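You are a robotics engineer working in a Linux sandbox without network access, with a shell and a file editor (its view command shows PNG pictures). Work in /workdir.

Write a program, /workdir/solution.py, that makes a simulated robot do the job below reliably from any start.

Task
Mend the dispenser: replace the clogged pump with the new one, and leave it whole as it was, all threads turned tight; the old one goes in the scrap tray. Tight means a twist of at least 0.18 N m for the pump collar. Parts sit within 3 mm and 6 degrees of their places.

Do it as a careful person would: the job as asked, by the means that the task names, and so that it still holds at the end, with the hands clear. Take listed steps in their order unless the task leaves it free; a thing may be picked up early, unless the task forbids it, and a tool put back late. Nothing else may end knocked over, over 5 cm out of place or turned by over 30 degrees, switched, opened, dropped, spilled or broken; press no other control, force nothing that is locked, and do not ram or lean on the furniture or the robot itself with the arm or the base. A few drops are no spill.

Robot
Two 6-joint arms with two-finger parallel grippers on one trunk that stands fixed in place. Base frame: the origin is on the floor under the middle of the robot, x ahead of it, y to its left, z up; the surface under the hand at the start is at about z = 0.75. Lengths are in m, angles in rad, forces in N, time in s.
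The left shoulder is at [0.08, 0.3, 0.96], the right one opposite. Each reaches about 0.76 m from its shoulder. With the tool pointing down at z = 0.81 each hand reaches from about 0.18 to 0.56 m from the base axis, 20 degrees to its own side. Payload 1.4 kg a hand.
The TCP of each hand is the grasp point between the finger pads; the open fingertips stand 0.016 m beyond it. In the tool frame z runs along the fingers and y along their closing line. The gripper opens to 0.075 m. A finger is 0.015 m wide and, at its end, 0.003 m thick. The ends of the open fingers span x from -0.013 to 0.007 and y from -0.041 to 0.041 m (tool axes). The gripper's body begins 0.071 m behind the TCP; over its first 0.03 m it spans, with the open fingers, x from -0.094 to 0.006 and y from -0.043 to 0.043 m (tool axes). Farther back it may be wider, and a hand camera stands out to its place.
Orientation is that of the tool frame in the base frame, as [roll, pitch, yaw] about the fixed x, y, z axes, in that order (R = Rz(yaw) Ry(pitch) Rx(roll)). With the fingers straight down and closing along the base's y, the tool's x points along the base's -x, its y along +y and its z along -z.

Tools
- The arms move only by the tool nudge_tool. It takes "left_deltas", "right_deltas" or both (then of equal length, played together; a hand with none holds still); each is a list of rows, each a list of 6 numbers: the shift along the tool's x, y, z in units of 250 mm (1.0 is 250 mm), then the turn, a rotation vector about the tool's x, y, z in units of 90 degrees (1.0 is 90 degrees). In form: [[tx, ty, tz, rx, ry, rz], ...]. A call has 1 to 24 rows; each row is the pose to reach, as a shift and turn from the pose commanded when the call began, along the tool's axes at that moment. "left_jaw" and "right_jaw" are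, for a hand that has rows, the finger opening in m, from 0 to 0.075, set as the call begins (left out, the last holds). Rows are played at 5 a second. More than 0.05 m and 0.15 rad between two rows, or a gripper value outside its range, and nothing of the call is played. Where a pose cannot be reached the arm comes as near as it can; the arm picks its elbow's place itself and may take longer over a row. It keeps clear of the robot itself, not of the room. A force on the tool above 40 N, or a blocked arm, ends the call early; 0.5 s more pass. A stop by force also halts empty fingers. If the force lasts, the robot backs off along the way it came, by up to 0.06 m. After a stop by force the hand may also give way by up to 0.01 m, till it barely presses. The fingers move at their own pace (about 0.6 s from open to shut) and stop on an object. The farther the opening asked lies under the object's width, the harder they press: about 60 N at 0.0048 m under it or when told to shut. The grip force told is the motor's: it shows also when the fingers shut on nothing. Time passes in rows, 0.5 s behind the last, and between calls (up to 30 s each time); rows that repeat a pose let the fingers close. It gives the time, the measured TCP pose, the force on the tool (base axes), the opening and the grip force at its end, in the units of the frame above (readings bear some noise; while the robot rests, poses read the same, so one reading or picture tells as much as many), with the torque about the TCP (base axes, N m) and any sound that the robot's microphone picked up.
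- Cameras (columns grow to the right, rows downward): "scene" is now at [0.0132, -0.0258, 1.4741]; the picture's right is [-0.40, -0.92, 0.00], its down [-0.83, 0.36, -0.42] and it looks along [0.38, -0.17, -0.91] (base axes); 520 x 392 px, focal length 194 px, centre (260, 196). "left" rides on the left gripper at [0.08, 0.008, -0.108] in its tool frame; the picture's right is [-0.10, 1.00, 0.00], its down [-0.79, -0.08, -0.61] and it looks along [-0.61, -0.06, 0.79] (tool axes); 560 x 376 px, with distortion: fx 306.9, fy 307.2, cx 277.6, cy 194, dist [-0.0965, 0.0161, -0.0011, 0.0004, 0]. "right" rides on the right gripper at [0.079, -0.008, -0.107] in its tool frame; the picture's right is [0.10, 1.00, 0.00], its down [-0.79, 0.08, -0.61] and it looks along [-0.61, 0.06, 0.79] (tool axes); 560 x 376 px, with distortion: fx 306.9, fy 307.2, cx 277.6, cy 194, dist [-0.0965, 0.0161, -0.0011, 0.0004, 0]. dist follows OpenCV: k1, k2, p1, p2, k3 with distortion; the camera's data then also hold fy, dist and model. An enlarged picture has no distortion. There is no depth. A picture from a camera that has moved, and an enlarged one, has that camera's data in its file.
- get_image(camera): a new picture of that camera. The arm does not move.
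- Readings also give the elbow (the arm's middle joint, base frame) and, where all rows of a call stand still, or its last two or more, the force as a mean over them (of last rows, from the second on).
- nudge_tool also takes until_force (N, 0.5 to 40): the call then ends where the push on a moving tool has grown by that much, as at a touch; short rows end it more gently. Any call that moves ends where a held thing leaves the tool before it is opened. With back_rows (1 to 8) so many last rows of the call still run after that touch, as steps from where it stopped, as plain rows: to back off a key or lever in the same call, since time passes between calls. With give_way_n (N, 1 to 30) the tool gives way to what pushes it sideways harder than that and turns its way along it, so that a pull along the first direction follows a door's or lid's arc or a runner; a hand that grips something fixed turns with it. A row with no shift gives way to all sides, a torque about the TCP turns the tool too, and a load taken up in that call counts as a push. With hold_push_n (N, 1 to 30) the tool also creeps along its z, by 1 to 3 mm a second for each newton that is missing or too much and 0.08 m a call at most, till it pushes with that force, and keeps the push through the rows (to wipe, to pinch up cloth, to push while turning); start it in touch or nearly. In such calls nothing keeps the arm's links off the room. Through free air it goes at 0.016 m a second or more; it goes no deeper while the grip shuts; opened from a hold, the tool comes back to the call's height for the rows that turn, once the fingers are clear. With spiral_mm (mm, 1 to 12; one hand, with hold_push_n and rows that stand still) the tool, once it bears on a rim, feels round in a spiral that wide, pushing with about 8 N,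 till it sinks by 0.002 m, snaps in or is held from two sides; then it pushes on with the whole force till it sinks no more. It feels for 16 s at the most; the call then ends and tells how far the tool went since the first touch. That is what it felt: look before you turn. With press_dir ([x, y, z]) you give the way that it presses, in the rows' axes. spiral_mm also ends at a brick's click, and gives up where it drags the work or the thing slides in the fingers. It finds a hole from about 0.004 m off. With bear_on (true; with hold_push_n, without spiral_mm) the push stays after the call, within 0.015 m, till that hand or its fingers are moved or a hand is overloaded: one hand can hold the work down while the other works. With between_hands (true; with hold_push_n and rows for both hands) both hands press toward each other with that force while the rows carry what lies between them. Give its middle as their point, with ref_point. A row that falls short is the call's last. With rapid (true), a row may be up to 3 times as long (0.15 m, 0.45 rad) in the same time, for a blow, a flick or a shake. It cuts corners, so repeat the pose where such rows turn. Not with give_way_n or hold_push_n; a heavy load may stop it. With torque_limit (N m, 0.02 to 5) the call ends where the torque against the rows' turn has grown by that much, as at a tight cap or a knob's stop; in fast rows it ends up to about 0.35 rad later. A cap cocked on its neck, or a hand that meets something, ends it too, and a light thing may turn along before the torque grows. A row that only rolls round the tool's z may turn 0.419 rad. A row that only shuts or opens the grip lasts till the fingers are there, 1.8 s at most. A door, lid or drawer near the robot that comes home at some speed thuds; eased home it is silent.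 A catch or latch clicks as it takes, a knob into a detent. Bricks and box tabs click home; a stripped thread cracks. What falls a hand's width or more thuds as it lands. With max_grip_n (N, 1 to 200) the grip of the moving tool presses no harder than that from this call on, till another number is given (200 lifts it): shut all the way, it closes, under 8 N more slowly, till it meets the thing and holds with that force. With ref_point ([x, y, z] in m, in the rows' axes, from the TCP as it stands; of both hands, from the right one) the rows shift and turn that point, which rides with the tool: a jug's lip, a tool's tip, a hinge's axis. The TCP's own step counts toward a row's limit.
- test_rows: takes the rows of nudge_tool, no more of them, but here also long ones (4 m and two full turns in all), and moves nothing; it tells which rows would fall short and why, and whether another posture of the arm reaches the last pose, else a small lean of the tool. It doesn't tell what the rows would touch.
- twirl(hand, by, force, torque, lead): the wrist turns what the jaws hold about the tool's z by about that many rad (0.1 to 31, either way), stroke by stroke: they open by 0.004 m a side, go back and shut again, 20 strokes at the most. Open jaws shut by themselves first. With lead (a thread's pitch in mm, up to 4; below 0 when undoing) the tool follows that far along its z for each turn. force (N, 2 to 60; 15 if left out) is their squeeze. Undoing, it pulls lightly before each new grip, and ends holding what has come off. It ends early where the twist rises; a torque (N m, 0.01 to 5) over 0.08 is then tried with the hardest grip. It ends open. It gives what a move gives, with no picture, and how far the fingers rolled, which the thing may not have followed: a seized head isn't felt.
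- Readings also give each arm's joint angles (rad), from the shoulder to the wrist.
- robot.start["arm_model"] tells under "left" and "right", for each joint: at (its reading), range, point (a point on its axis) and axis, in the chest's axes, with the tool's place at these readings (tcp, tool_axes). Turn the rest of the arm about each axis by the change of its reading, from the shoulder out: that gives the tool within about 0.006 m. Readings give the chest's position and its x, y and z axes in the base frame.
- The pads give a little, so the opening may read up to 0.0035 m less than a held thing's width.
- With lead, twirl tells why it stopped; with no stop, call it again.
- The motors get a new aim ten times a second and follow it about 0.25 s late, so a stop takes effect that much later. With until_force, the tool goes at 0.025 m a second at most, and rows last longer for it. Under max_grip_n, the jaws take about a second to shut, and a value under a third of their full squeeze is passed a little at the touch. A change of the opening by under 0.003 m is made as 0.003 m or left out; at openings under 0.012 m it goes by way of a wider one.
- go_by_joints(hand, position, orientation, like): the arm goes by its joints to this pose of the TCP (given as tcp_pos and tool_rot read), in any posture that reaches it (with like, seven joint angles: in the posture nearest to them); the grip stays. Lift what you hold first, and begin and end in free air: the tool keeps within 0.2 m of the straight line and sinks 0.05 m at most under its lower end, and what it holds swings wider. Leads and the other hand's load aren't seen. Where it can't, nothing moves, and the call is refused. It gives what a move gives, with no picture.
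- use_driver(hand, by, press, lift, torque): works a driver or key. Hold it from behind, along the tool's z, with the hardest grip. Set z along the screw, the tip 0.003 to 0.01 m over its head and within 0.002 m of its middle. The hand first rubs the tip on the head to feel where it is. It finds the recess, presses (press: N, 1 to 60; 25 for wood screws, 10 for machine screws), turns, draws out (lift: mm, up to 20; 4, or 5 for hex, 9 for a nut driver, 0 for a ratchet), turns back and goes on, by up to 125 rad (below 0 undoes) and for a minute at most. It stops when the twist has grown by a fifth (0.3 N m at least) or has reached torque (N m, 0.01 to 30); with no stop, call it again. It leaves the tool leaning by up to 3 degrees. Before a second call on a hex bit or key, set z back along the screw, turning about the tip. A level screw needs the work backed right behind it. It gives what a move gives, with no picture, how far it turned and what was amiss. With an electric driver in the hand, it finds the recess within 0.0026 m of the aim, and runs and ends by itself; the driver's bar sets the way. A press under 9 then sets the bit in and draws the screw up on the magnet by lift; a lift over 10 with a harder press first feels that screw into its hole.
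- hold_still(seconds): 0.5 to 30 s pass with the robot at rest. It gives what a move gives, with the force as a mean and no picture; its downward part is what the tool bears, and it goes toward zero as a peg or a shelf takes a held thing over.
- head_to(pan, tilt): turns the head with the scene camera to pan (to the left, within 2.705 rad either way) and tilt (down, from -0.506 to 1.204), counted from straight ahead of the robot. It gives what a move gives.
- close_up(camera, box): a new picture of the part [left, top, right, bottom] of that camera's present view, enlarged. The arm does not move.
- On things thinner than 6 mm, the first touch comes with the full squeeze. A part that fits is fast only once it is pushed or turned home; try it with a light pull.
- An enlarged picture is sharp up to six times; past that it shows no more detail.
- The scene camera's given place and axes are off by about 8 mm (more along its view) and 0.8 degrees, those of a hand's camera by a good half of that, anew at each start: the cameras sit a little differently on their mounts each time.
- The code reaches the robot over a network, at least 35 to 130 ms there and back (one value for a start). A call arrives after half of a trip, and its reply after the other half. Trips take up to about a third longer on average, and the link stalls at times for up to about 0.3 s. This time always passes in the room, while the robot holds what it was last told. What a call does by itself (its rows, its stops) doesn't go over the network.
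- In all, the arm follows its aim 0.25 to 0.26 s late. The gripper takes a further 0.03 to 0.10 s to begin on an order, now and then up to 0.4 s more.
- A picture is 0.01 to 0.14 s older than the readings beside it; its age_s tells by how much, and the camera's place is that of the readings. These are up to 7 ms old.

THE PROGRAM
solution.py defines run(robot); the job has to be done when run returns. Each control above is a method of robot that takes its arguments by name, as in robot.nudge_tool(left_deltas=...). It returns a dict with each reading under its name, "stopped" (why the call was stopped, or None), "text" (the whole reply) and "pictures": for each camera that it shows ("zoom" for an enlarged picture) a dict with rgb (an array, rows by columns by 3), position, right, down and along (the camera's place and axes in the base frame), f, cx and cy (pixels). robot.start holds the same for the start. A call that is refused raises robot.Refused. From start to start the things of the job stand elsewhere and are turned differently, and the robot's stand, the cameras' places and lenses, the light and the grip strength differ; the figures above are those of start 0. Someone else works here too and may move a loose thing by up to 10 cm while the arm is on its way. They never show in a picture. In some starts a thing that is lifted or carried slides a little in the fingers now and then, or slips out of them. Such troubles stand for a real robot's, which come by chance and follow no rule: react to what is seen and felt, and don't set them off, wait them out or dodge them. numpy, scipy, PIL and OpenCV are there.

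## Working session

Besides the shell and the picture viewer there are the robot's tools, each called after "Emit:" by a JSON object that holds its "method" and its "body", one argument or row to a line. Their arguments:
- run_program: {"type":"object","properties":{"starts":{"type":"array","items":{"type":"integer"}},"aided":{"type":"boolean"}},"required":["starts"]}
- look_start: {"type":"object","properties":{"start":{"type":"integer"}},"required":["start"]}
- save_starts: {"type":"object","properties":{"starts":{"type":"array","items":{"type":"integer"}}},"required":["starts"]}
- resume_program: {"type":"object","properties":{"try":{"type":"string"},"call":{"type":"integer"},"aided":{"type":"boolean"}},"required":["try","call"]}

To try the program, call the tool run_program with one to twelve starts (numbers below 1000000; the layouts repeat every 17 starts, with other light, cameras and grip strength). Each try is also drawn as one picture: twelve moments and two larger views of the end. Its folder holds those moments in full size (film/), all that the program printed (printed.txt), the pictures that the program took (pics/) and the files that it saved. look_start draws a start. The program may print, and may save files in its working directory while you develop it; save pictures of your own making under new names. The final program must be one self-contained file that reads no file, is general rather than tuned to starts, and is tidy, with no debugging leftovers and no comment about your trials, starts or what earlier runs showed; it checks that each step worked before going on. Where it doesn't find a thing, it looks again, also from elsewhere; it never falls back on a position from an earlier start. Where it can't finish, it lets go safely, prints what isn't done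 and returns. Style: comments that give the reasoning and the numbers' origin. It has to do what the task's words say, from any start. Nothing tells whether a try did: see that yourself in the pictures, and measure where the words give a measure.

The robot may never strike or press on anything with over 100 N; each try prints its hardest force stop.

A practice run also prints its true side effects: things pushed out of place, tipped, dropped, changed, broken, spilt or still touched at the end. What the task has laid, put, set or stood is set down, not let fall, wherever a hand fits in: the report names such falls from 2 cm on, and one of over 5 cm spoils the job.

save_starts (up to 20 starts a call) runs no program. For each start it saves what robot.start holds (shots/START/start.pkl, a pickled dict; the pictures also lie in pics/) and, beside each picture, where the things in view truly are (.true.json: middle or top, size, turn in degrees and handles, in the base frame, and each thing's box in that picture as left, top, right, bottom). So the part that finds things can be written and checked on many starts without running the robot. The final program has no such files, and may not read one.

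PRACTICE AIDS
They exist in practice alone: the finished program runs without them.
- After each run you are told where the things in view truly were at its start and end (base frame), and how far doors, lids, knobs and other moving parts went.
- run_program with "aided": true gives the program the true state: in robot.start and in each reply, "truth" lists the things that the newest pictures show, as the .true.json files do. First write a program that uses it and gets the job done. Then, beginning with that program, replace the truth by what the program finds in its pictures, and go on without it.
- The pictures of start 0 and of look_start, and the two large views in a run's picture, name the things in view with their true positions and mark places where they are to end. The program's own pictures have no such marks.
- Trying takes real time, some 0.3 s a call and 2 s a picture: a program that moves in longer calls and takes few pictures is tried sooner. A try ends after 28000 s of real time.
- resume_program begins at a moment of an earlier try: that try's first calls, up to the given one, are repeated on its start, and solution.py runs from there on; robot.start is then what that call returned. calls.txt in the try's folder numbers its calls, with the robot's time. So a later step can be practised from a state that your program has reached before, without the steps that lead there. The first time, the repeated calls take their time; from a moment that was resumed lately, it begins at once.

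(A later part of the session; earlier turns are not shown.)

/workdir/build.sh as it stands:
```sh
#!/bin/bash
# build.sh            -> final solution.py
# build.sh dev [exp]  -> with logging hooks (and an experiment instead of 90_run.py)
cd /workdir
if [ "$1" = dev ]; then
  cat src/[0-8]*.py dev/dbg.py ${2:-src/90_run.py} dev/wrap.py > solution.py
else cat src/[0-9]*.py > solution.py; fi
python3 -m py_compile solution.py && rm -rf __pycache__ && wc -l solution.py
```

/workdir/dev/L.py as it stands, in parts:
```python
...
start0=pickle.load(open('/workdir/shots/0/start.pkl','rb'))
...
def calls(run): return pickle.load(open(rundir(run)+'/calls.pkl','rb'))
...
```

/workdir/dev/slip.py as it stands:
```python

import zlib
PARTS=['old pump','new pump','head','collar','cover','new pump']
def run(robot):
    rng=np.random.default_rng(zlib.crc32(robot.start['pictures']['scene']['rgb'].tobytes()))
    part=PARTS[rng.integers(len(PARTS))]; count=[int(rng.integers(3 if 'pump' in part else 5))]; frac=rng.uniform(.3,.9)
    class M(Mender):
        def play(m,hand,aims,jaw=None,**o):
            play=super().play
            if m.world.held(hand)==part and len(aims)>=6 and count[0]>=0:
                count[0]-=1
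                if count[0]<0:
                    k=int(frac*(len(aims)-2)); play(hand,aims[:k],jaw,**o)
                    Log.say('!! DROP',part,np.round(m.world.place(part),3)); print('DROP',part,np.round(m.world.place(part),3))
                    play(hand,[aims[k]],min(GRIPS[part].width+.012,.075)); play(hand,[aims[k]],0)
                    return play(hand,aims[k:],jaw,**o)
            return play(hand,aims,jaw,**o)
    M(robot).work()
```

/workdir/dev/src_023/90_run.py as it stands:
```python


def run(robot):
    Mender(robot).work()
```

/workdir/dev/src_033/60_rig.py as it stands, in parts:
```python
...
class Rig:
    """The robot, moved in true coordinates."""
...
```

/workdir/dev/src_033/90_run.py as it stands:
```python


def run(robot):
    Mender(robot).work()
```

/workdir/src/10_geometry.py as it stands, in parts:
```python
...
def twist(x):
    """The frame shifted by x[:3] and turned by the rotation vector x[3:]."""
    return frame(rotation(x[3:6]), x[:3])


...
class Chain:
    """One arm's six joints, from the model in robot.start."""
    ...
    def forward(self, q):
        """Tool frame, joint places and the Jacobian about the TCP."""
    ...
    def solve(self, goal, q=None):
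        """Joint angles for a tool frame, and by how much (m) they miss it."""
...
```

```bash
cd /workdir; cp -r src dev/src_044; ./build.sh dev dev/slip.py; cat dev/sum.sh
```

```text
2407 solution.py
#!/bin/bash
# sum.sh RUN : troubles, sounds and seats of all tries of a run
for d in /workdir/runs/$1*; do echo "== $(basename $d) $(grep -c . $d/calls.txt) calls"; grep -E '^!!|heard|Error|stopped|out of reach' $d/log.txt | grep -Ev 'heard: (pop|snap) *$' | sed -e 's/, /,/g; s/\.0,/,/g' | cut -c1-${2:-260} | head -${3:-8}; done
```

Emit:
{"method": "run_program", "body": {
  "starts": [1,3,5],
  "aided": true
}}

```text
start 1: the program ran to its end; ended at 1007 s after 814 calls; force stops 0; side effects: none; picture: runs/045_start1/film.png
truly, at the start (base frame, m): hand wash dispenser middle [0.407, 0.029, 0.81], turned -51.0 degrees; new pump middle [0.49, 0.33, 0.826], turned -56.0 degrees; pump head middle [0.404, 0.027, 0.904], turned -51.0 degrees; pump collar middle [0.407, 0.029, 0.867], turned -51.0 degrees; dust cover middle [0.407, 0.029, 0.884], turned -51.0 degrees; disp scrap top [0.433, -0.36, 0.754], turned -69.0 degrees; scrap tray middle [0.433, -0.36, 0.759], turned -69.0 degrees; green spares tray middle [0.49, 0.33, 0.793], turned -56.0 degrees; crumpled wet wipe middle [0.694, -0.226, 0.762], its own corners [[0.628, -0.187, 0.778], [0.66, -0.263, 0.753], [0.73, -0.28, 0.77], [0.719, -0.183, 0.753]], 54% lying open; fresh wet wipe middle [0.74, -0.341, 0.76], its own corners [[0.664, -0.322, 0.76], [0.665, -0.36, 0.76], [0.815, -0.36, 0.76], [0.814, -0.322, 0.76]], 65% lying open; pack of wet wipes middle [0.74, -0.342, 0.759]; plastic basket middle [0.773, -0.293, 0.788], turned -90.0 degrees; leaflet middle [0.75, 0.085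, 0.883], turned -85.0 degrees; folded wet wipe middle [0.808, -0.22, 0.755], its own corners [[0.775, -0.182, 0.753], [0.774, -0.182, 0.753], [0.775, -0.183, 0.754], [0.776, -0.182, 0.754]], 27% lying open; dish cloth middle [0.643, -0.642, 0.751], its own corners [[0.548, -0.543, 0.751], [0.543, -0.731, 0.751], [0.731, -0.738, 0.751], [0.737, -0.55, 0.751]], 100% lying open
truly, at the end (base frame, m): hand wash dispenser middle [0.413, 0.037, 0.81], turned -51.0 degrees; new pump middle [0.413, 0.037, 0.839], turned -162.0 degrees; pump head middle [0.41, 0.034, 0.904], turned -50.0 degrees; pump collar middle [0.413, 0.037, 0.867], turned 8.0 degrees; dust cover middle [0.413, 0.037, 0.884], turned -74.0 degrees; clogged pump middle [0.431, -0.364, 0.764], turned 1.0 degrees; disp scrap top [0.433, -0.36, 0.754], turned -69.0 degrees; scrap tray middle [0.433, -0.36, 0.759], turned -69.0 degrees; green spares tray middle [0.488, 0.331, 0.793], turned -56.0 degrees
DROP new pump [0.5  0.32 0.78]
the new pump slipped out of the left hand; looking again
the dispenser is mended

start 3: the program ran to its end; ended at 1100 s after 850 calls; force stops 0; side effects: none; picture: runs/045_start3/film.png
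truly, at the start (base frame, m): hand wash dispenser middle [0.434, -0.132, 0.81], turned -73.0 degrees; new pump middle [0.547, 0.206, 0.826], turned -64.0 degrees; pump head middle [0.43, -0.133, 0.904], turned -73.0 degrees; pump collar middle [0.434, -0.132, 0.867], turned -73.0 degrees; dust cover middle [0.434, -0.132, 0.884], turned -73.0 degrees; clogged pump middle [0.434, -0.132, 0.839], turned -73.0 degrees; disp scrap top [0.478, -0.396, 0.754], turned -74.0 degrees; scrap tray middle [0.478, -0.396, 0.759], turned -74.0 degrees; green spares tray middle [0.547, 0.206, 0.793], turned -64.0 degrees; crumpled wet wipe middle [0.694, -0.326, 0.762], its own corners [[0.628, -0.287, 0.778], [0.66, -0.363, 0.753], [0.73, -0.38, 0.77], [0.719, -0.283, 0.753]], 54% lying open; pack of wet wipes middle [0.74, -0.442, 0.759]; plastic basket middle [0.773, -0.393, 0.788], turned -90.0 degrees; folded wet wipe middle [0.808, -0.32, 0.755], its own corners [[0.775, -0.282, 0.753], [0.774, -0.282, 0.753], [0.775, -0.283, 0.754], [0.776, -0.282, 0.754]], 27% lying open; leaflet middle [0.754, 0.03, 0.883], turned -93.0 degrees
truly, at the end (base frame, m): hand wash dispenser middle [0.424, -0.123, 0.81], turned -74.0 degrees; new pump middle [0.424, -0.124, 0.839], turned -153.0 degrees; pump head middle [0.419, -0.125, 0.904], turned -76.0 degrees; pump collar middle [0.424, -0.123, 0.867], turned -56.0 degrees; dust cover middle [0.424, -0.123, 0.884], turned -93.0 degrees; clogged pump middle [0.478, -0.393, 0.764], turned 180.0 degrees; disp scrap top [0.478, -0.396, 0.754], turned -74.0 degrees; scrap tray middle [0.478, -0.396, 0.759], turned -74.0 degrees; green spares tray middle [0.542, 0.205, 0.793], turned -64.0 degrees
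DROP collar [0.38 0.15 0.88]
the collar slipped out of the left hand; looking again
the left hand was stopped: stopped in row 12 (left hand): the held thing left the tool; the commanded pose is now the measured one; looking again
the dispenser is mended

start 5: the program ran to its end; ended at 943 s after 791 calls; force stops 0; side effects: none; picture: runs/045_start5/film.png
truly, at the start (base frame, m): hand wash dispenser middle [0.435, 0.193, 0.81], turned -123.0 degrees; new pump middle [0.483, 0.355, 0.826], turned -76.0 degrees; pump head middle [0.432, 0.195, 0.904], turned -123.0 degrees; pump collar middle [0.435, 0.193, 0.867], turned -123.0 degrees; dust cover middle [0.435, 0.193, 0.884], turned -123.0 degrees; clogged pump middle [0.435, 0.193, 0.839], turned -123.0 degrees; disp scrap top [0.457, -0.265, 0.754], turned -91.0 degrees; green spares tray middle [0.483, 0.354, 0.793], turned -76.0 degrees; scrap tray middle [0.457, -0.265, 0.759], turned -91.0 degrees; crumpled wet wipe middle [0.644, -0.226, 0.762], its own corners [[0.578, -0.187, 0.778], [0.61, -0.263, 0.753], [0.68, -0.28, 0.77], [0.669, -0.183, 0.753]], 54% lying open; fresh wet wipe middle [0.69, -0.341, 0.76], its own corners [[0.614, -0.322, 0.76], [0.615, -0.36, 0.76], [0.765, -0.36, 0.76], [0.764, -0.322, 0.76]], 65% lying open; pack of wet wipes middle [0.69, -0.342, 0.759]; leaflet middle [0.693, 0.123, 0.883], turned -87.0 degrees; plastic basket middle [0.723, -0.293, 0.788], turned -90.0 degrees; folded wet wipe middle [0.758, -0.22, 0.755], its own corners [[0.725, -0.182, 0.753], [0.724, -0.182, 0.753], [0.725, -0.183, 0.754], [0.726, -0.182, 0.754]], 27% lying open; dish cloth middle [0.593, -0.642, 0.751], its own corners [[0.498, -0.543, 0.751], [0.493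, -0.731, 0.751], [0.681, -0.738, 0.751], [0.687, -0.55, 0.751]], 100% lying open
truly, at the end (base frame, m): hand wash dispenser middle [0.432, 0.193, 0.81], turned -124.0 degrees; new pump middle [0.432, 0.192, 0.839], turned -86.0 degrees; pump head middle [0.429, 0.194, 0.904], turned -123.0 degrees; pump collar middle [0.432, 0.193, 0.867], turned -67.0 degrees; dust cover middle [0.432, 0.193, 0.884], turned -144.0 degrees; clogged pump middle [0.453, -0.267, 0.764], turned -174.0 degrees; disp scrap top [0.457, -0.265, 0.754], turned -91.0 degrees; green spares tray middle [0.482, 0.354, 0.793], turned -76.0 degrees; scrap tray middle [0.457, -0.265, 0.759], turned -91.0 degrees
truly, parts that move: spray bottle trigger turns from 0 (shut) to 20 (open) degrees: -0 at the start, -0 to -0 on the way, -0 at the end
DROP new pump [0.47 0.36 0.81]
the new pump slipped out of the left hand; looking again
the dispenser is mended
```

```bash
cd /workdir; grep -nE '^!!|^>>' runs/045_start3/log.txt | cut -c1-150 | sed -n 8,50p; grep -l leant runs/045*/log.txt
```

```text
90:>> set_down left @33 t58
147:>> park left @83 t129
148:>> set_down left @83 t129
164:>> take_off head @98 t146
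165:>> find_nozzle  @98 t146
185:>> park left @114 t165
186:>> set_down left @114 t165
206:>> take_off collar @132 t198
207:>> unscrew  @132 t198
294:!! DROP collar [0.38 0.15 0.88]
298:>> withdraw  @221 t346
299:!! TROUBLE the collar slipped out of the left hand [('take_off', 1920), ('unscrew', 2077), ('lift', 1597), ('inspect', 1566), ('feel', 1562)]
310:>> survey  @234 t370
324:>> locate scene collar @244 t373
334:>> take_off collar @245 t373
335:>> steady  @245 t373
356:>> unscrew  @264 t402
374:>> withdraw  @281 t423
375:!! TROUBLE the left hand was stopped: stopped in row 12 (left hand): the held thing left the tool; the commanded pose is now the measured one [('t
386:>> survey  @294 t446
401:>> locate scene cover @304 t448
407:>> take_off collar @305 t448
408:>> steady  @305 t448
427:>> unscrew  @322 t475
445:>> park left @338 t497
446:>> set_down left @338 t497
464:>> scrap_old_pump  @355 t526
466:>> release  @356 t531
470:>> fetch old pump @360 t536
569:>> put_on new pump @402 t594
570:>> steady  @402 t594
589:>> fetch new pump @419 t617
607:>> way_on new pump @436 t636
659:>> check_seat new pump @482 t680
670:>> put_on collar @486 t680
671:>> fetch collar @486 t680
672:>> find_attitude collar @486 t680
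706:>> way_on collar @504 t703
746:>> screw_on  @540 t736
897:>> check_seat collar @690 t919
908:>> put_on head @694 t919
909:>> fetch head @694 t919
910:>> find_nozzle  @694 t919
```

```bash
cd /workdir; sed -n 290,445p runs/045_start3/log.txt | cut -c1-210 | grep -v '^  *look' | head -120
```

```text
 #215 t338 nudge l 21x[-0.5, 6.1, -4.9, 1.2, -1.2, -139.6]  p [379.9, 153.9, 885.9] F [1.4, -0.7, -0.1] Mz -0.01 w 36.3 g 44 
 #216 t339 nudge l 2x[4.9, -3.7, -7.4, 0.9, 1.3, 0.3]  p [380.0, 152.2, 889.6] F [0.5, 0.7, -1.9] Mz -0.02 w 36.3 g 44 
 #217 t340 nudge l 2x[4.5, -4.4, -7.9, 1.3, 1.3, 0.1]  p [381.5, 150.2, 896.3] F [-0.7, 0.6, -0.5] Mz -0.04 w 36.3 g 44 
 #218 t342 nudge l 3x[-4.1, 7.0, -1.6, -1.7, -1.4, 0.1]  p [380.1, 151.7, 900.8] F [-1.4, 0.4, -1.7] Mz 0.02 w 36.3 g 44 
!! DROP collar [0.38 0.15 0.88]
 #219 t343 nudge l 1x[0.6, -0.1, -8.5, 0.0, 0.0, 0.0] {'left_jaw': 0.049} p [381.0, 150.8, 909.7] F [-0.7, 0.0, -0.3] Mz 0.02 w 49.2 g 0 
 #220 t345 nudge l 1x[0.0, 0.0, 0.0, 0.0, 0.0, 0.0] {'left_jaw': 0.0} p [380.2, 151.1, 911.5] F [0.9, 0.2, 0.1] Mz -0.01 w 7.5 g 46 
 #221 t346 nudge l 6x[1.7, -0.3, -25.4, 0.0, 0.0, 0.0]  p [379.5, 151.7, 928.0] F [0.9, -0.8, -0.9] Mz 0.0 w 7.5 g 47 
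>> withdraw  @221 t346
!! TROUBLE the collar slipped out of the left hand [('take_off', 1920), ('unscrew', 2077), ('lift', 1597), ('inspect', 1566), ('feel', 1562)]
 #222 t348 nudge l 2x[-2.3, 2.2, 10.6, -1.1, -0.8, -0.2]  p [379.5, 152.1, 927.5] F [0.0, -0.6, 0.6] Mz -0.01 w 7.5 g 47 
 #223 t349 nudge l 1x[0.0, 0.0, 0.0, 0.0, 0.0, 0.0] {'left_jaw': 0.048} p [379.3, 152.0, 927.6] F [0.2, 0.2, 0.5] Mz -0.01 w 47.4 g 0 
 #225 t351 nudge l 6x[1.3, 0.2, -39.6, 0.1, -0.0, -0.0]  p [379.7, 152.9, 963.9] F [-0.3, 0.3, -0.7] Mz 0.01 w 47.4 g 0 
 #226 t355 nudge l 14x[-270.0, 107.1, -46.2, 14.5, -24.2, 59.9]  p [259.0, 419.3, 999.3] F [0.3, 0.4, 0.8] Mz 0.0 w 47.4 g 0 
 #227 t357 nudge r 8x[-45.8, 8.8, 4.2, -1.1, -7.6, 3.5]  p [358.7, 141.4, 825.4] F [-0.1, 0.2, -0.2] Mz 0.02 w 57.3 g 35 
 #228 t358 nudge r 1x[0.0, 0.0, 0.0, 0.0, 0.0, 0.0] {'right_jaw': 0.075} p [358.4, 141.3, 824.9] F [-0.4, -1.4, -1.3] Mz 0.03 w 75.0 g 0 
 #230 t360 nudge r 7x[0.7, 0.9, -40.4, -0.0, -0.2, 0.1]  p [327.2, 117.3, 828.5] F [0.7, 1.3, -0.4] Mz 0.02 w 75.0 g 0 
 #232 t363 nudge r 8x[-53.3, -0.1, -13.9, -0.1, 0.8, -0.8]  p [327.9, 115.3, 883.8] F [0.1, 0.7, -0.5] Mz 0.01 w 75.0 g 0 
 #233 t369 nudge r 24x[-55.9, -381.4, -402.8, 52.7, 45.5, 46.5]  p [259.4, -421.3, 1038.7] F [-0.6, 2.2, -2.9] Mz -0.04 w 75.0 g 0 
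 #234 t370 nudge r 4x[15.6, -0.5, 36.9, 0.0, 0.0, -0.0]  p [259.2, -421.3, 999.7] F [0.2, 0.1, 0.2] Mz 0.01 w 75.0 g 0 
>> survey  @234 t370
 #235 t371 nudge l 1x[-0.0, -0.0, -0.0, 0.0, -0.0, -0.0]  p [258.8, 419.3, 999.1] F [0.8, 0.7, 0.1] Mz 0.0 w 47.4 g 0 
 #236 t372 nudge r 1x[0.0, 0.0, -0.0, -0.0, 0.0, 0.0]  p [259.1, -421.3, 999.7] F [0.3, -0.4, 0.9] Mz 0.02 w 75.0 g 0 
 #237 t373 head_ l  {'pan': 0, 'tilt': 1.1} p [258.7, 419.3, 999.1] F [0.6, -0.4, -0.4] Mz 0.0 w 47.4 g 0 
 #240 look scene x4.7 z2 2 scrap 0.82/137
 #241 look scene x4.8 z2 1 spares 0.62/34 new pump 0.81/36
 #241 look scene x4.8 z2 1 spares 0.67/38 new pump 0.81/36
 #242 look scene x4.7 z2 6 bottle 0.32/1 old pump 0.38/1
 #242 look scene x4.7 z2 4 bottle 0.57/16 old pump 0.28/0
 #242 look scene x4.7 z2 0 bottle 0.54/13 old pump 0.39/4
 #243 look scene x4.7 z2 1 head 0.80/28
 #244 look scene x4.7 z2 0 cover 0.47/9
 #244 look scene x4.7 z2 0 cover 0.44/8
 #244 look scene x4.7 z2 0 cover 0.44/8
>> locate scene collar @244 t373
 #245 look scene x4.0 z2 0 bottle 0.55/13 old pump 0.33/2
 #245 look scene x4.0 z2 1 bottle 0.56/15 old pump 0.49/9
 #245 look scene x4.0 z2 0 bottle 0.52/14 old pump 0.46/9
 #245 look scene x4.0 z2 3 collar 0.78/18
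 #245 look scene x4.0 z2 1 collar 0.91/25
    = collar est [377.0, 156.5, 864.9] yaw 36 tilt 1.3 TRUE(#245) [0.379, 0.143, 0.876] z [0.866, 0.887] yaw -16.0 tilt 0
    = bottle est [376.8, 157.1, 750.0] yaw 33 tilt 0.1 TRUE(#245) [0.379, 0.143, 0.81] z [0.75, 0.871] yaw -55.0 tilt 0
    = spares est [542.9, 220.7, 750.0] yaw 26 tilt 0.0 TRUE(#245) [0.547, 0.206, 0.793] z [0.75, 0.836] yaw -64.0 tilt 0
    = scrap est [469.2, -365.1, 750.0] yaw 106 tilt 0.1 TRUE(#245) [0.478, -0.396, 0.759] z [0.75, 0.768] yaw -74.0 tilt 0
>> take_off collar @245 t373
>> steady  @245 t373
 #246 t382 nudge r 24x[254.8, 462.0, 9.4, -32.8, -15.4, -54.8] {'right_jaw': 0.075} p [302.4, 107.1, 902.7] F [-0.5, 0.0, -0.7] Mz -0.01 w 75.0 g 0 
 #247 t383 nudge r 1x[0.0, 0.0, 0.0, 0.0, 0.0, 0.0] {'right_jaw': 0.075} p [302.4, 107.0, 902.7] F [-0.2, -0.3, 0.7] Mz -0.02 w 75.0 g 0 
 #248 look right x1.3 z2 2 bottle 0.79/49 old pump 1.00/12 collar 0.83/16
 #249 t388 nudge r 19x[21.4, 0.2, 69.9, -1.6, -36.0, -0.3] {'right_jaw': 0.075} p [320.3, 118.6, 836.6] F [-0.7, -0.6, 0.3] Mz 0.02 w 75.0 g 0 
 #250 look right x1.3 z2 1 bottle 0.93/63 old pump 1.00/6 collar 0.55/7
 #251 t389 nudge r 2x[1.1, -0.5, 15.4, -1.0, -0.3, -0.3]  p [331.3, 126.3, 831.6] F [-1.6, -1.4, 0.7] Mz 0.0 w 75.0 g 0 
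 #252 look right x1.4 z2 2 bottle 0.88/71 old pump 1.00/2 collar 0.55/8
 #253 t390 nudge r 1x[-0.7, -2.1, 3.1, -0.4, 0.4, -0.2]  p [335.4, 127.6, 832.5] F [0.0, 0.2, 1.1] Mz 0.0 w 75.0 g 0 
 #254 t391 nudge r 2x[0.6, -0.4, 8.0, -0.1, 0.4, 0.1]  p [342.0, 131.6, 830.7] F [0.0, -1.2, 1.4] Mz -0.04 w 75.0 g 0 
 #255 t393 nudge r 3x[0.2, 0.1, 10.1, 0.2, -0.0, 0.1]  p [350.0, 137.6, 828.8] F [-2.7, -2.5, 4.1] Mz 0.05 w 75.0 g 0 
 #256 t394 nudge r 2x[0.5, -0.3, 9.9, 0.3, 0.1, -0.0]  p [358.9, 143.1, 825.8] F [-0.5, -0.2, 1.6] Mz -0.06 w 75.0 g 0 
 #257 look right x1.2 z2 2 bottle 0.96/74 old pump 1.00/3 collar 0.80/15
 #258 t395 nudge r 1x[-0.1, -0.0, -2.6, -0.2, 0.3, -0.2]  p [359.1, 143.1, 823.5] F [0.3, -0.3, -1.9] Mz -0.04 w 75.0 g 0 
 #259 t396 nudge r 1x[-2.0, 0.2, -1.9, -0.3, -0.1, 0.1]  p [356.4, 141.7, 823.0] F [0.7, 0.9, -0.7] Mz 0.0 w 75.0 g 0 
 #260 t397 nudge r 1x[-3.3, -0.2, 0.9, -0.2, -0.4, 0.4]  p [356.8, 141.7, 826.1] F [1.3, 1.0, -1.5] Mz 0.03 w 75.0 g 0 
 #261 t398 nudge r 1x[-0.2, -0.0, 1.2, 0.2, -0.2, -0.1]  p [356.0, 142.5, 826.1] F [0.4, 0.8, 0.9] Mz 0.06 w 75.0 g 0 
 #262 t400 nudge r 1x[0.0, 0.0, 0.0, 0.0, 0.0, 0.0] {'max_grip_n': 40, 'right_jaw': 0.0} p [356.9, 141.7, 825.4] F [-0.3, 0.3, 0.2] Mz 0.0 w 57.3 g 34 
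 #263 t402 nudge r 9x[49.6, -10.1, -11.8, 0.4, 8.3, -4.4]  p [355.6, 141.2, 824.1] F [-0.4, 0.2, 5.4] Mz 0.0 w 57.3 g 35 
 #264 look right x1.0 z2 0 bottle 0.93/45 old pump 0.80/2 collar 0.76/11
    = bottle est [375.4, 154.7, 750.0] yaw 36 tilt 0.0 TRUE(#264) [0.379, 0.142, 0.81] z [0.75, 0.871] yaw -55.0 tilt 0
>> unscrew  @264 t402
 #265 t406 nudge l 14x[57.3, -265.7, 5.5, 25.7, 13.6, 75.0] {'left_jaw': 0.048} p [361.2, 170.3, 984.4] F [-0.3, 0.0, -0.7] Mz 0.0 w 47.4 g 0 
 #266 look left x2.1 z2 7 bottle 0.73/41 old pump 0.71/9 collar 0.94/54
 #267 t409 nudge l 6x[-8.9, 4.8, 57.9, 0.2, 11.5, -0.5] {'left_jaw': 0.048} p [378.7, 153.8, 931.0] F [-0.5, 0.5, -0.1] Mz -0.02 w 47.4 g 0 
 #268 look left x1.9 z2 0 bottle 0.68/37 old pump 0.83/10 collar 0.80/44
 #269 t410 nudge l 2x[0.2, -0.8, 15.0, 1.0, 0.5, -0.1]  p [377.1, 153.2, 918.9] F [0.1, -0.5, 0.5] Mz -0.01 w 47.4 g 0 
 #270 look left x2.9 z2 2 bottle 0.75/48 old pump 0.43/4 collar 0.80/68
 #271 t411 nudge l 1x[-0.8, 1.2, 4.4, 0.4, -0.6, 0.2]  p [376.9, 152.4, 913.6] F [0.1, -0.4, 0.5] Mz 0.01 w 47.4 g 0 
 #272 t412 nudge l 1x[0.4, 1.6, -0.8, 0.3, -0.2, 0.1]  p [378.0, 153.6, 913.1] F [-0.1, 0.0, 0.6] Mz 0.05 w 47.4 g 0 
 #273 t413 nudge l 2x[0.4, 0.5, 6.8, -0.4, 0.1, -0.1]  p [377.6, 154.1, 907.4] F [-0.5, -0.1, 0.8] Mz 0.0 w 47.4 g 0 
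 #274 t414 nudge l 3x[-0.2, 0.4, 11.1, -0.2, 0.2, -0.1]  p [378.4, 153.3, 897.2] F [-0.2, 0.8, 0.9] Mz 0.02 w 47.4 g 0 
 #275 t416 nudge l 3x[0.8, 0.1, 10.9, -0.0, 0.2, -0.1]  p [377.3, 152.8, 885.0] F [-3.3, 1.8, 0.6] Mz 0.0 w 47.4 g 0 
 #276 look left x2.5 z2 3 bottle 0.70/29 old pump 0.49/5 collar 0.82/67
 #277 t417 nudge l 1x[-0.2, -1.1, -1.7, -0.2, -0.2, 0.3]  p [379.0, 152.6, 884.0] F [3.5, -1.6, 0.9] Mz -0.04 w 47.4 g 0 
 #278 t418 nudge l 1x[1.6, -1.1, -2.3, -0.0, 0.3, 0.2]  p [376.0, 152.8, 885.3] F [0.8, -0.6, -0.3] Mz 0.02 w 47.4 g 0 
 #279 t419 nudge l 1x[-0.5, 1.2, -1.1, -0.1, -0.4, -0.1]  p [377.0, 153.2, 886.4] F [-0.4, -0.8, -0.9] Mz 0.02 w 47.4 g 0 
 #280 t420 nudge l 1x[0.0, 0.0, 0.0, 0.0, 0.0, 0.0] {'max_grip_n': 45, 'left_jaw': 0.0} p [377.8, 154.2, 886.3] F [0.3, 0.1, 0.2] Mz 0.01 w 36.9 g 45 
 #281 t423 nudge l 21x[-1.2, 3.6, -4.0, -1.2, -2.2, -140.1]  p [398.7, 167.8, 885.7] F [0.2, -0.1, 0.0] Mz 0.05 w 0.0 g 0 stopped in row 12 (left hand): the held thing left the tool; the commanded pose is now t
>> withdraw  @281 t423
!! TROUBLE the left hand was stopped: stopped in row 12 (left hand): the held thing left the tool; the commanded pose is now the measured one [('take_off', 1920), ('unscrew', 2072), ('move', 1178), ('play', 240
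 #282 t424 nudge l 1x[-0.0, -0.0, 0.0, 0.0, -0.0, 0.0]  p [398.2, 166.9, 886.0] F [-0.5, 0.2, -0.2] Mz -0.03 w 0.0 g 0 
 #283 t425 nudge l 1x[0.0, 0.0, 0.0, 0.0, 0.0, 0.0] {'left_jaw': 0.048} p [398.1, 166.6, 885.9] F [0.4, -0.1, 1.2] Mz -0.01 w 47.7 g 0 
 #285 t427 nudge l 7x[2.1, -1.9, -40.4, 0.2, 0.4, -0.1]  p [390.1, 163.0, 922.4] F [-0.3, -0.4, -0.4] Mz -0.02 w 47.7 g 0 
 #286 t432 nudge l 18x[-42.3, 286.5, -80.0, 1.9, -20.1, 2.2]  p [258.6, 419.2, 1000.7] F [0.4, 0.4, 0.6] Mz 0.05 w 47.7 g 0 
 #287 t433 nudge r 1x[0.3, -0.2, -0.0, 0.1, 0.0, -0.0]  p [355.8, 141.8, 826.2] F [-0.3, -0.4, -0.1] Mz -0.01 w 57.3 g 34 
 #288 t434 nudge r 1x[0.0, 0.0, 0.0, 0.0, 0.0, 0.0] {'right_jaw': 0.075} p [355.7, 141.3, 825.7] F [0.6, 0.1, -0.4] Mz -0.01 w 75.0 g 0 
 #290 t436 nudge r 7x[1.6, -0.4, -40.0, 0.0, 0.0, -0.2]  p [325.1, 117.2, 828.3] F [0.5, 0.1, -0.6] Mz -0.01 w 75.0 g 0 
 #292 t438 nudge r 8x[-52.3, -1.2, -13.2, -0.1, 0.9, -0.8]  p [324.9, 115.1, 883.3] F [-0.5, -1.0, 0.2] Mz 0.0 w 75.0 g 0 
 #293 t444 nudge r 24x[-53.3, -383.9, -400.2, 52.0, 45.3, 46.8]  p [258.3, -419.9, 1042.1] F [-0.8, 2.0, -2.3] Mz -0.06 w 75.0 g 0 
 #294 t446 nudge r 4x[15.6, -0.7, 36.9, 0.0, 0.0, -0.0]  p [258.7, -420.9, 1002.5] F [0.6, 0.4, 0.8] Mz 0.0 w 75.0 g 0 
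>> survey  @294 t446
 #295 t447 nudge l 1x[-0.0, 0.0, -0.0, -0.0, -0.0, 0.0]  p [258.5, 419.3, 1000.5] F [0.6, -0.7, 0.0] Mz 0.0 w 47.7 g 0 
 #296 t447 nudge r 1x[-0.0, 0.0, -0.0, -0.0, 0.0, 0.0]  p [258.4, -420.4, 1002.6] F [-0.3, 0.6, 0.1] Mz 0.02 w 75.0 g 0 
 #297 t448 head_ l  {'pan': 0, 'tilt': 1.1} p [258.5, 419.2, 1000.5] F [0.4, 0.0, -0.2] Mz 0.01 w 47.7 g 0 
 #300 look scene x4.8 z2 0 scrap 0.79/125
 #301 look scene x4.8 z2 0 spares 0.57/33 new pump 0.84/37
 #301 look scene x4.8 z2 0 spares 0.57/34 new pump 0.83/36
 #301 look scene x4.8 z2 0 spares 0.56/33 new pump 0.84/37
 #302 look scene x4.7 z2 4 bottle 0.29/-2 old pump 0.93/6 collar 0.78/28
 #302 look scene x4.7 z2 1 bottle 0.30/-3 old pump 0.86/6 collar 0.90/34
 #302 look scene x4.7 z2 0 bottle 0.33/-2 old pump 0.86/6 collar 0.89/34
 #303 look scene x4.8 z2 0 head 0.88/32
 #304 look scene x4.7 z2 0 cover 0.41/7
 #304 look scene x4.7 z2 0 cover 0.45/9
 #304 look scene x4.7 z2 0 cover 0.44/8
>> locate scene cover @304 t448
 #305 look scene x4.7 z2 1 cover 0.62/16
    = cover est [388.5, 317.4, 750.0] yaw 39 tilt 0.0 TRUE(#305) [0.391, 0.306, 0.789] z [0.75, 0.828] yaw -49.0 tilt 0
    = bottle est [374.6, 155.3, 749.9] yaw 36 tilt 0.0 TRUE(#305) [0.377, 0.145, 0.81] z [0.75, 0.871] yaw -54.0 tilt 0
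    = spares est [543.7, 219.8, 750.0] yaw 27 tilt 0.1 TRUE(#305) [0.547, 0.206, 0.793] z [0.75, 0.836] yaw -64.0 tilt 0
    = scrap est [471.6, -366.5, 750.0] yaw 106 tilt 0.1 TRUE(#305) [0.478, -0.396, 0.759] z [0.75, 0.768] yaw -74.0 tilt 0
>> take_off collar @305 t448
>> steady  @305 t448
 #306 t457 nudge r 24x[251.6, 457.5, 13.4, -34.2, -14.7, -57.0] {'right_jaw': 0.075} p [302.5, 102.4, 901.4] F [-0.1, 1.2, 1.0] Mz -0.05 w 75.0 g 0 
```

```bash
cd /workdir; ls runs/045_start3 | head; sed -n 278,283p runs/045_start3/calls.txt | cut -c1-1500; sed -n 1,60p dev/L.py | cut -c1-200
```

```text
calls.pkl
calls.txt
film
film.png
log.txt
looks.pkl
pics
printed.txt
solution.py
states.pkl
278 417.8 s nudge_tool
279 418.6 s nudge_tool
280 419.9 s nudge_tool
281 423.4 s nudge_tool
282 424.2 s nudge_tool
283 425.2 s nudge_tool
import sys,pickle,json,glob,time,copy
for f in sorted(glob.glob('/workdir/src/[1-8]*.py')): exec(compile(open(f).read(),f,'exec'))
exec(compile(open('/workdir/dev/dbg.py').read(),'dbg.py','exec'))
def load(run): return pickle.load(open(f'/workdir/runs/{run}/log.pkl','rb'))
def rundir(run): return sorted(glob.glob(f'/workdir/runs/{run}*'))[0]
start0=pickle.load(open('/workdir/shots/0/start.pkl','rb'))
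def looks(run):
    d=rundir(run); L=pickle.load(open(d+'/looks.pkl','rb'))
    for e in L: e['dir']=d
    return {e['n']:e for e in L[::-1]}
def view_of(e): return View(dict(e['pic'],rgb=cv2.imread(e['dir']+'/pics/'+e['pic']['file'])[...,::-1]))
def world_of(e):
    w=World.__new__(World); w.__dict__.update(copy.deepcopy(e['state']))
    w.chains={h:Chain(start0['arm_model'][h],np.array(start0['chest position'])) for h in HANDS}
    return w
def calls(run): return pickle.load(open(rundir(run)+'/calls.pkl','rb'))
_files={}
def picfile(d,n):
    if d not in _files:
        C=pickle.load(open(d+'/calls.pkl','rb')); ns=[i+1 for i,c in enumerate(C) if c[0] in('get_image','close_up')]
        F=sorted((f for f in glob.glob(d+'/pics/*.png') if '/000_' not in f),key=lambda f:int(f.split('/')[-1].split('_')[0]))
        if len(F)!=len(ns): print('pics',len(F),'calls',len(ns))
        _files[d]=dict(zip(ns,F[-len(ns):]))
    return _files[d][n]
def view_of(e): return View(dict(e['pic'],rgb=cv2.imread(picfile(e['dir'],e['n']))[...,::-1]))
class NoRobot:
    class Refused(Exception): pass
def state(run,n=None,step=None):
    d=rundir(run)
    if step: n=int(__import__('re').search(r'>> %s\s*@(\d+)'%step,open(d+'/log.txt').read())[1])
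    Log.say=lambda *a:0
    return restore(NoRobot,pickle.loads(pickle.load(open(d+'/states.pkl','rb'))[n]))
def mapim(s,extra=[]):
    sp=s.space; im=np.zeros(sp.to_edge.shape+(3,),np.uint8); im[sp.to_edge>0]=(150,110,40); im[sp.to_clutter<0]=(255,0,0)
    im=cv2.resize(im,None,fx=2,fy=2,interpolation=cv2.INTER_NEAREST)
    for solid,T in sp.ROBOT+[p for n in s.world.things for p in s.world.bulk(n)]+extra:
        q=(apply(T,solid.points)[:,1::-1]-[-.7,0])/.0025; cv2.polylines(im,[cv2.convexHull(q.astype(np.int32))],True,(255,255,255),1)
    return np.ascontiguousarray(im[280::-1,500:60:-1])
```

```bash
cd /workdir; cat dev/dbg.py | cut -c1-260; cat dev/wrap.py
```

```text
import pickle,copy,sys,traceback
np.set_printoptions(precision=2,suppress=True,linewidth=170)
TN={'bottle':'hand wash dispenser','cover':'dust cover','head':'pump head','collar':'pump collar','old pump':'clogged pump','new pump':'new pump','spares':'green spares tray','scrap':'scrap tray'}
def truth_pose(t): return standing(t['centre'],t['yaw']*DEG,t['foot_top_z'][0])
def drawfit(view,fit,text='',sc=1):
    im=cv2.resize(view.rgb,None,fx=sc,fy=sc,interpolation=cv2.INTER_CUBIC)
    if hasattr(fit,'marks'):
        for u,g in zip(fit.where,fit.good): cv2.circle(im,tuple(int(round(v)) for v in (u+.5)*sc-.5),1,(0,255,0) if g else (255,0,255),-1)
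    cv2.putText(im,text,(3,im.shape[0]-6),0,0.42,(255,255,0),1,cv2.LINE_AA)
    return im
def tile(ims,cols,out='/workdir/m.png'):
    h=max(i.shape[0] for i in ims);w=max(i.shape[1] for i in ims)
    W=np.zeros((h*((len(ims)+cols-1)//cols),w*cols,3),np.uint8)
    for k,i in enumerate(ims): W[h*(k//cols):h*(k//cols)+i.shape[0],w*(k%cols):w*(k%cols)+i.shape[1]]=i
    cv2.imwrite(out,W[...,::-1])
_Fit_init=Fit.__init__
def _fi(self,view,bodies,scene,z,*a,**k):
    _Fit_init(self,view,bodies,scene,z,*a,**k)
    if hasattr(self,'marks'): self.where=self.marks.pixels(scene(self.z)[0])
Fit.__init__=_fi
def shares(fit): return ' '.join('%s %.2f/%d'%(n,fit.share[n],fit.gain[n]) for n in fit.share)
class Log:
    """dev only: logs every call, and world + picture at each match."""
    lines=[]; looks=[]; calls=[]; truth={}; n=0; pic=None; tag=''
    @classmethod
    def say(c,*a):
        c.lines.append(' '.join(str(x) for x in a)); open('log.txt','w').write('\n'.join(c.lines)+'\n')
    @classmethod
    def save(c): pickle.dump(c.states,open('states.pkl','wb')); pickle.dump(c.looks,open('looks.pkl','wb')); pickle.dump(c.calls,open('calls.pkl','wb'))
def extra(r): return ' | '.join(l for l in r['text'].split('\n') if l.strip() and not any(l.startswith(k) for k in('t:','left_','right_','chest','head pan','left joints','right joints','truth')))[:400]
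if 'Rig' in globals():
    _call=Rig.call
    def _c(self,name,**kw):
        r=_call(self,name,**kw); Log.n+=1
        Log.calls.append((name,kw,{a:b for a,b in r.items() if a not in('pictures','arm_model')}))
        if r.get('truth'):
            for t in r['truth']: Log.truth[t['name']]=dict(t,n=Log.n)
        for k,p in (r.get('pictures') or {}).items():
            Log.pic=dict({a:b for a,b in p.items() if a!='rgb'},file='%03d_%s.png'%(Log.n,k))
        if name not in("get_image","close_up","test_rows"):
            h=kw.get('hand') or ('right' if 'right_deltas' in kw else 'left')
            o={k:(np.round(v,3).tolist() if not isinstance(v,(str,bool)) else v) for k,v in kw.items() if 'deltas' not in k and k!='hand'}
            d=kw.get(h+'_deltas')
            if h+'_tcp_pos' in r:
                Log.say(' #%d t%.0f %s %s'%(Log.n,r['t'],name[:5],h[0]),'' if d is None else '%dx%s'%(len(d),np.round(np.array(d[-1])*[250,250,250,90,90,90],1).tolist()),o or '','p',np.round(self.world.place(h)*1e3,1).tolist(),'F',r[h+'_contact_force'],'Mz',r[
        return r
    Rig.call=_c
    _match=World.match
    def _m(self,camera,view,names,*a,**k):
        st={k_:copy.deepcopy(v) for k_,v in self.__dict__.items() if k_ not in('chains','readings')}
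        st['readings']={a_:b for a_,b in self.readings.items() if a_ not in('pictures','truth','arm_model','text')}
        if Log.pic and sum(e['n']==Log.n for e in Log.looks[-8:])<6: Log.looks.append(dict(n=Log.n,tag=Log.tag,camera=camera,names=list(names),pic=Log.pic,state=st,truth=dict(Log.truth)))
        fit,basis=_match(self,camera,view,names,*a,**k)
        if Log.pic: Log.say(' #%d look %s x%.1f z2 %.0f'%(Log.n,camera,view.f/307,fit.z@fit.z),shares(fit))
        return fit,basis
    World.match=_m
def tell(rig,*names):
    for n in names:
        t=Log.truth.get(TN[n]); s='    = %s'%n
        if n in rig.world.things:
            T=rig.world.pose(n); s+=' est %s yaw %.0f tilt %.1f'%(np.round(T[:3,3]*1e3,1).tolist(),yaw_of(T)/DEG,tilt_of(T)/DEG)
        if t: s+=' TRUE(#%d) %s z %s yaw %s tilt %s'%(t['n'],t['centre'],t['foot_top_z'],t['yaw'],t['tilt'])
        Log.say(s)

def state_of(m):
    w={k:v for k,v in m.world.__dict__.items() if k not in('chains','readings')}
    w['chains']={h:c.__dict__ for h,c in m.world.chains.items()}
    w['readings']={a:b for a,b in m.world.readings.items() if a not in('pictures','truth','arm_model','text')}
    own={k:v for k,v in m.__dict__.items() if k not in('robot','world','space','lenses','rise','survey')}
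    return dict(world=w,own=own,bumps=m.space.bumps,maps=(m.space.to_edge.astype(np.float16),m.space.to_clutter.astype(np.float16)),lenses={c:(v.f,v.centre,v.size) for c,v in m.lenses.items()},n=Log.n)
def restore(robot,S):
    m=Mender.__new__(Mender); m.robot=robot; m.fallen=set(); m.__dict__.update(S['own']); w=m.world=World.__new__(World); w.__dict__.update(S['world']); w.chains={}
    for h,d in S['world']['chains'].items(): w.chains[h]=Chain.__new__(Chain); w.chains[h].__dict__.update(d)
    m.space=Space(w); m.space.bumps=list(S.get("bumps",[])); m.space.to_edge,m.space.to_clutter=[a.astype(float) for a in S['maps']]; m.lenses={}
    for c,(f,ce,si) in S['lenses'].items(): v=m.lenses[c]=View.__new__(View); v.f,v.centre,v.size=f,ce,si
    Log.base=S['n']+S.get('base',0)
    return m
Log.states={}; Log.base=0; Log.depth=0
def _step(name):
    f=getattr(Mender,name)
    def g(self,*a,**k):
        if name=='steady' and self.steadied or name=='release' and not self.steadied: return f(self,*a,**k)
        label=name+' '+' '.join(x for x in a if isinstance(x,str))
        Log.say('>>',label,'@%d'%Log.n,'t%.0f'%self.world.readings.get('t',0)); Log.states.setdefault(Log.n,pickle.dumps(dict(state_of(self),base=Log.base)))
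        if name=='withdraw': Log.say('!! TROUBLE',sys.exc_info()[1],[(t.name,t.lineno) for t in traceback.extract_tb(sys.exc_info()[2])if t.name not in('g','_c')][2:])
        r=f(self,*a,**k)
        if name in('survey',): tell(self,'bottle','spares','scrap')
        if name in('carry_bottle','steady'): tell(self,'bottle')
        if name in('check_seat','take_off','repark','find_attitude'): tell(self,a[0])
        if name=='locate': tell(self,a[2])
        if name=='find_nozzle': tell(self,'head','bottle')
        return r
    setattr(Mender,name,g)
if 'Mender' in globals():
    for _n in('survey','carry_bottle','steady','take_off','park','scrap_old_pump','put_on','screw_on','release','fetch','way_on','withdraw','check_seat','set_down','unscrew','find_nozzle','aim_nozzle','make_room','find_attitude','repark','let_go','locate'):
        if hasattr(Mender,_n): _step(_n)

if 'Mender' in globals():
    _put=World.put
    def _p(self,name,parent,T,sigma):
        if sigma is World.SEATED and name in self.things and self.parent(name)=='bottle' and Log.n: Log.say('SEATED',name,untwist(inv(T)@self.between('bottle',name))*[1e3,1e3,1e3,57,57,57])
        _put(self,name,parent,T,sigma)
    World.put=_p
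if 'Mender' in globals():
    _lower=Rig.lower
    def _l(self,hand,goal,*a,**k):
        r=_lower(self,hand,goal,*a,**k); Log.say('LOWER %.1f'%(r*1e3)); return r
    Rig.lower=_l
_run=run
def run(robot):
    try: _run(robot)
    except Exception:
        import traceback; Log.say(traceback.format_exc()); print(traceback.format_exc()[-600:])
    finally: Log.save()
```

```bash
cd /workdir/dev; cat > /tmp/a.py <<'E'
from L import *
C=calls('045_start3')
for n in (214,215,280,281,282):
    c=C[n-1]; r=c[2]
    print(n,c[0],r['t'],r['left_tcp_pos'],r['left_tool_rot'],r['left_joint angles'],r['left_width'],r['stopped'])
print(np.round(np.array(C[280][1]['left_deltas'])*[250,250,250,90,90,90],1)[[0,4,8,11,12,16,20]])
print(C[280][2]['text'][:900])
E
PYTHONPATH=.:$PYTHONPATH python3 /tmp/a.py
```

```text
214 nudge_tool 333.4 [0.379, 0.1386, 0.8811] [-3.109, 0.023, 2.299] [0.492, 0.527, 0.0, 1.548, 1.056, 1.531, -0.351] 0.0363 None
215 nudge_tool 338.2 [0.3822, 0.1432, 0.8849] [-3.142, -0.046, -1.557] [0.316, 0.311, 0.0, 1.859, 0.958, 1.527, 1.902] 0.0363 None
280 nudge_tool 419.9 [0.376, 0.1416, 0.8825] [-3.082, 0.024, 2.288] [0.48, 0.518, 0.0, 1.555, 1.066, 1.506, -0.374] 0.0369 None
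281 nudge_tool 423.4 [0.4012, 0.1558, 0.8838] [-3.116, 0.094, -2.573] [0.333, 0.454, 0.0, 1.639, 0.97, 1.628, 0.897] 0.0 stopped in row 12 (left hand): the held thing left the tool; the commanded pose is now the measured one
282 nudge_tool 424.2 [0.4007, 0.1549, 0.8841] [-3.114, 0.089, -2.572] [0.333, 0.454, 0.0, 1.639, 0.972, 1.623, 0.899] 0.0 None
[[  -0.1    0.2   -0.2   -0.4   -0.2   -7.4]
 [  -0.3    1.    -1.    -1.7   -0.9  -36.8]
 [  -0.6    1.7   -1.9   -2.4   -1.3  -66.3]
 [  -0.8    2.3   -2.5   -2.6   -1.5  -88.5]
 [  -0.8    2.5   -2.7   -2.5   -1.6  -95.8]
 [  -1.1    3.2   -3.5   -1.9   -2.  -125.4]
 [  -1.2    3.6   -4.    -1.2   -2.2 -140.1]]
t: 423.4
left_tcp_pos: [0.4012, 0.1558, 0.8838]
left_tool_rot: [-3.116, 0.094, -2.573]
left_contact_force: [0.2, -0.1, 0.0]
left_moment: [0.03, -0.07, 0.05]
left_width: 0.0
left_grip_force: 0.0
left_joint angles: [0.333, 0.454, 0.0, 1.639, 0.97, 1.628, 0.897]
left_elbow: [0.1881, 0.2561, 1.197]
right_tcp_pos: [0.3688, 0.1303, 0.8158]
right_tool_rot: [3.082, 1.325, -2.599]
right_contact_force: [0.0, -1.1, 0.7]
right_moment: [-0.1, 0.13, 0.03]
right_width: 0.0573
right_grip_force: 33.9
right_joint angles: [1.077, 0.794, 0.0, 2.131, -1.079, 2.03, 0.14]
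right_elbow: [0.1589, -0.117, 1.145]
left joints allow a turn about the tool's z of: [3.142, -1.047]
chest position: [0.0001, -0.0001, 0.96]
chest axes: [[1.0, 0.0, 0.0], [0.0, 1.0, 0.0], [0.0, 0.0, 1.0]]
head pan, tilt: [0.0, 1.098]
stopped in row 12 (left hand): the held thing left the tool; the commanded pose is now the measured one
```

```bash
cd /workdir/dev; cat > /tmp/a.py <<'E'
from L import *
C=calls('045_start3')
ch=Chain(start0['arm_model']['left'],np.array(start0['chest position']))
r=C[279][2]; q=np.array(r['left_joint angles'])[Chain.JOINTS]
T=ch.forward(q)[0]; print(T[:3,3],q)
for k,row in enumerate(C[280][1]['left_deltas']):
    G=T@twist(np.array(row)*Rig.ROW_UNITS); q,m=ch.solve(G,q)
    if k%2==0: print(k+1,np.round(q,3).tolist(),round(m,4))
print(C[280][2]['left_joint angles'])
E
PYTHONPATH=.:$PYTHONPATH python3 /tmp/a.py; ls ../runs/045_start3/film
```

```text
[0.38 0.14 0.88] [ 0.48  0.52  1.55  1.07  1.51 -0.37]
1 [0.468, 0.52, 1.551, 1.063, 1.511, -0.257] 0.0
3 [0.444, 0.52, 1.551, 1.057, 1.522, -0.024] 0.0
5 [0.419, 0.514, 1.559, 1.052, 1.533, 0.209] 0.0
7 [0.395, 0.502, 1.578, 1.046, 1.542, 0.442] 0.0
9 [0.373, 0.482, 1.606, 1.04, 1.548, 0.677] 0.0
11 [0.353, 0.457, 1.643, 1.033, 1.551, 0.915] 0.0
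13 [0.337, 0.426, 1.689, 1.023, 1.551, 1.156] 0.0
15 [0.326, 0.39, 1.74, 1.01, 1.549, 1.403] 0.0
17 [0.321, 0.35, 1.795, 0.995, 1.544, 1.656] 0.0
19 [0.325, 0.309, 1.851, 0.977, 1.538, 1.917] 0.0
21 [0.325, 0.309, 1.851, 0.977, 1.538, 1.917] 0.0
[0.333, 0.454, 0.0, 1.639, 0.97, 1.628, 0.897]
00_0s.png
01_50s.png
02_90s.png
03_135s.png
04_206s.png
05_298s.png
06_370s.png
07_473s.png
08_671s.png
09_827s.png
10_968s.png
11_1100s.png
```

```bash
cd /workdir; grep -lE 'left the tool|slid off' runs/0[2-4]*/log.txt; grep -hE '^!! TROUBLE' runs/03[0-9]*/log.txt runs/04*/log.txt | cut -d'[' -f1 | cut -c12-110 | sort | uniq -c | sort -rn
```

```text
runs/026_start11/log.txt
runs/026_start14/log.txt
runs/033_start84/log.txt
runs/045_start3/log.txt
      8 the right hand is not clear of the bottle 
      5 the cover is not where it was 
      4 the right hand was stopped: out of reach 
      4 the left hand is not clear of the head 
      4 the cover is not to be seen 
      4 the bottle does not rest on the table 
      3 the head is not where it was 
      3 something is in the left hand's way 
      2 the new pump slipped out of the left hand 
      2 the collar is not where it was 
      2 None 
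      1 there is no room to take the head 
      1 the old pump slipped out of the right hand 
      1 the old pump is not to be seen in the scrap tray 
      1 the left hand was stopped: stopped in row 7 (left hand): the held thing left the tool; the commande
      1 the left hand was stopped: stopped in row 12 (left hand): the held thing left the tool; the command
      1 the left hand was stopped: out of reach 
      1 the collar slipped out of the left hand 
```

```bash
cd /workdir; awk 'length>120 {print FILENAME":"FNR": "length}' src/*.py; cat dev/ed.py; python3 -m pyflakes --version 2>&1 | head -1
```

```text
src/20_shapes.py:115: 123
src/50_space.py:104: 122
src/60_rig.py:69: 121
src/70_scout.py:111: 123
src/70_scout.py:134: 125
src/70_scout.py:152: 128
src/80_handler.py:37: 127
src/85_mender.py:52: 122
src/85_mender.py:175: 126
src/85_mender.py:212: 133
src/85_mender.py:343: 125
src/85_mender.py:345: 126
src/85_mender.py:463: 122
src/85_mender.py:511: 124
src/85_mender.py:555: 123
def edit(name,*pairs):
    import glob
    p=glob.glob(f'/workdir/src/{name}*')[0]; s=open(p).read()
    for a,b in zip(pairs[::2],pairs[1::2]):
        if isinstance(a,tuple):
            i=s.index(a[0]); j=s.index(a[1],i+1) if a[1] else len(s); s=s[:i]+b+s[j:]
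        else:
            assert s.count(a)==1,(name,s.count(a),a); s=s.replace(a,b)
    open(p,'w').write(s)
python3.13: No module named pyflakes
```

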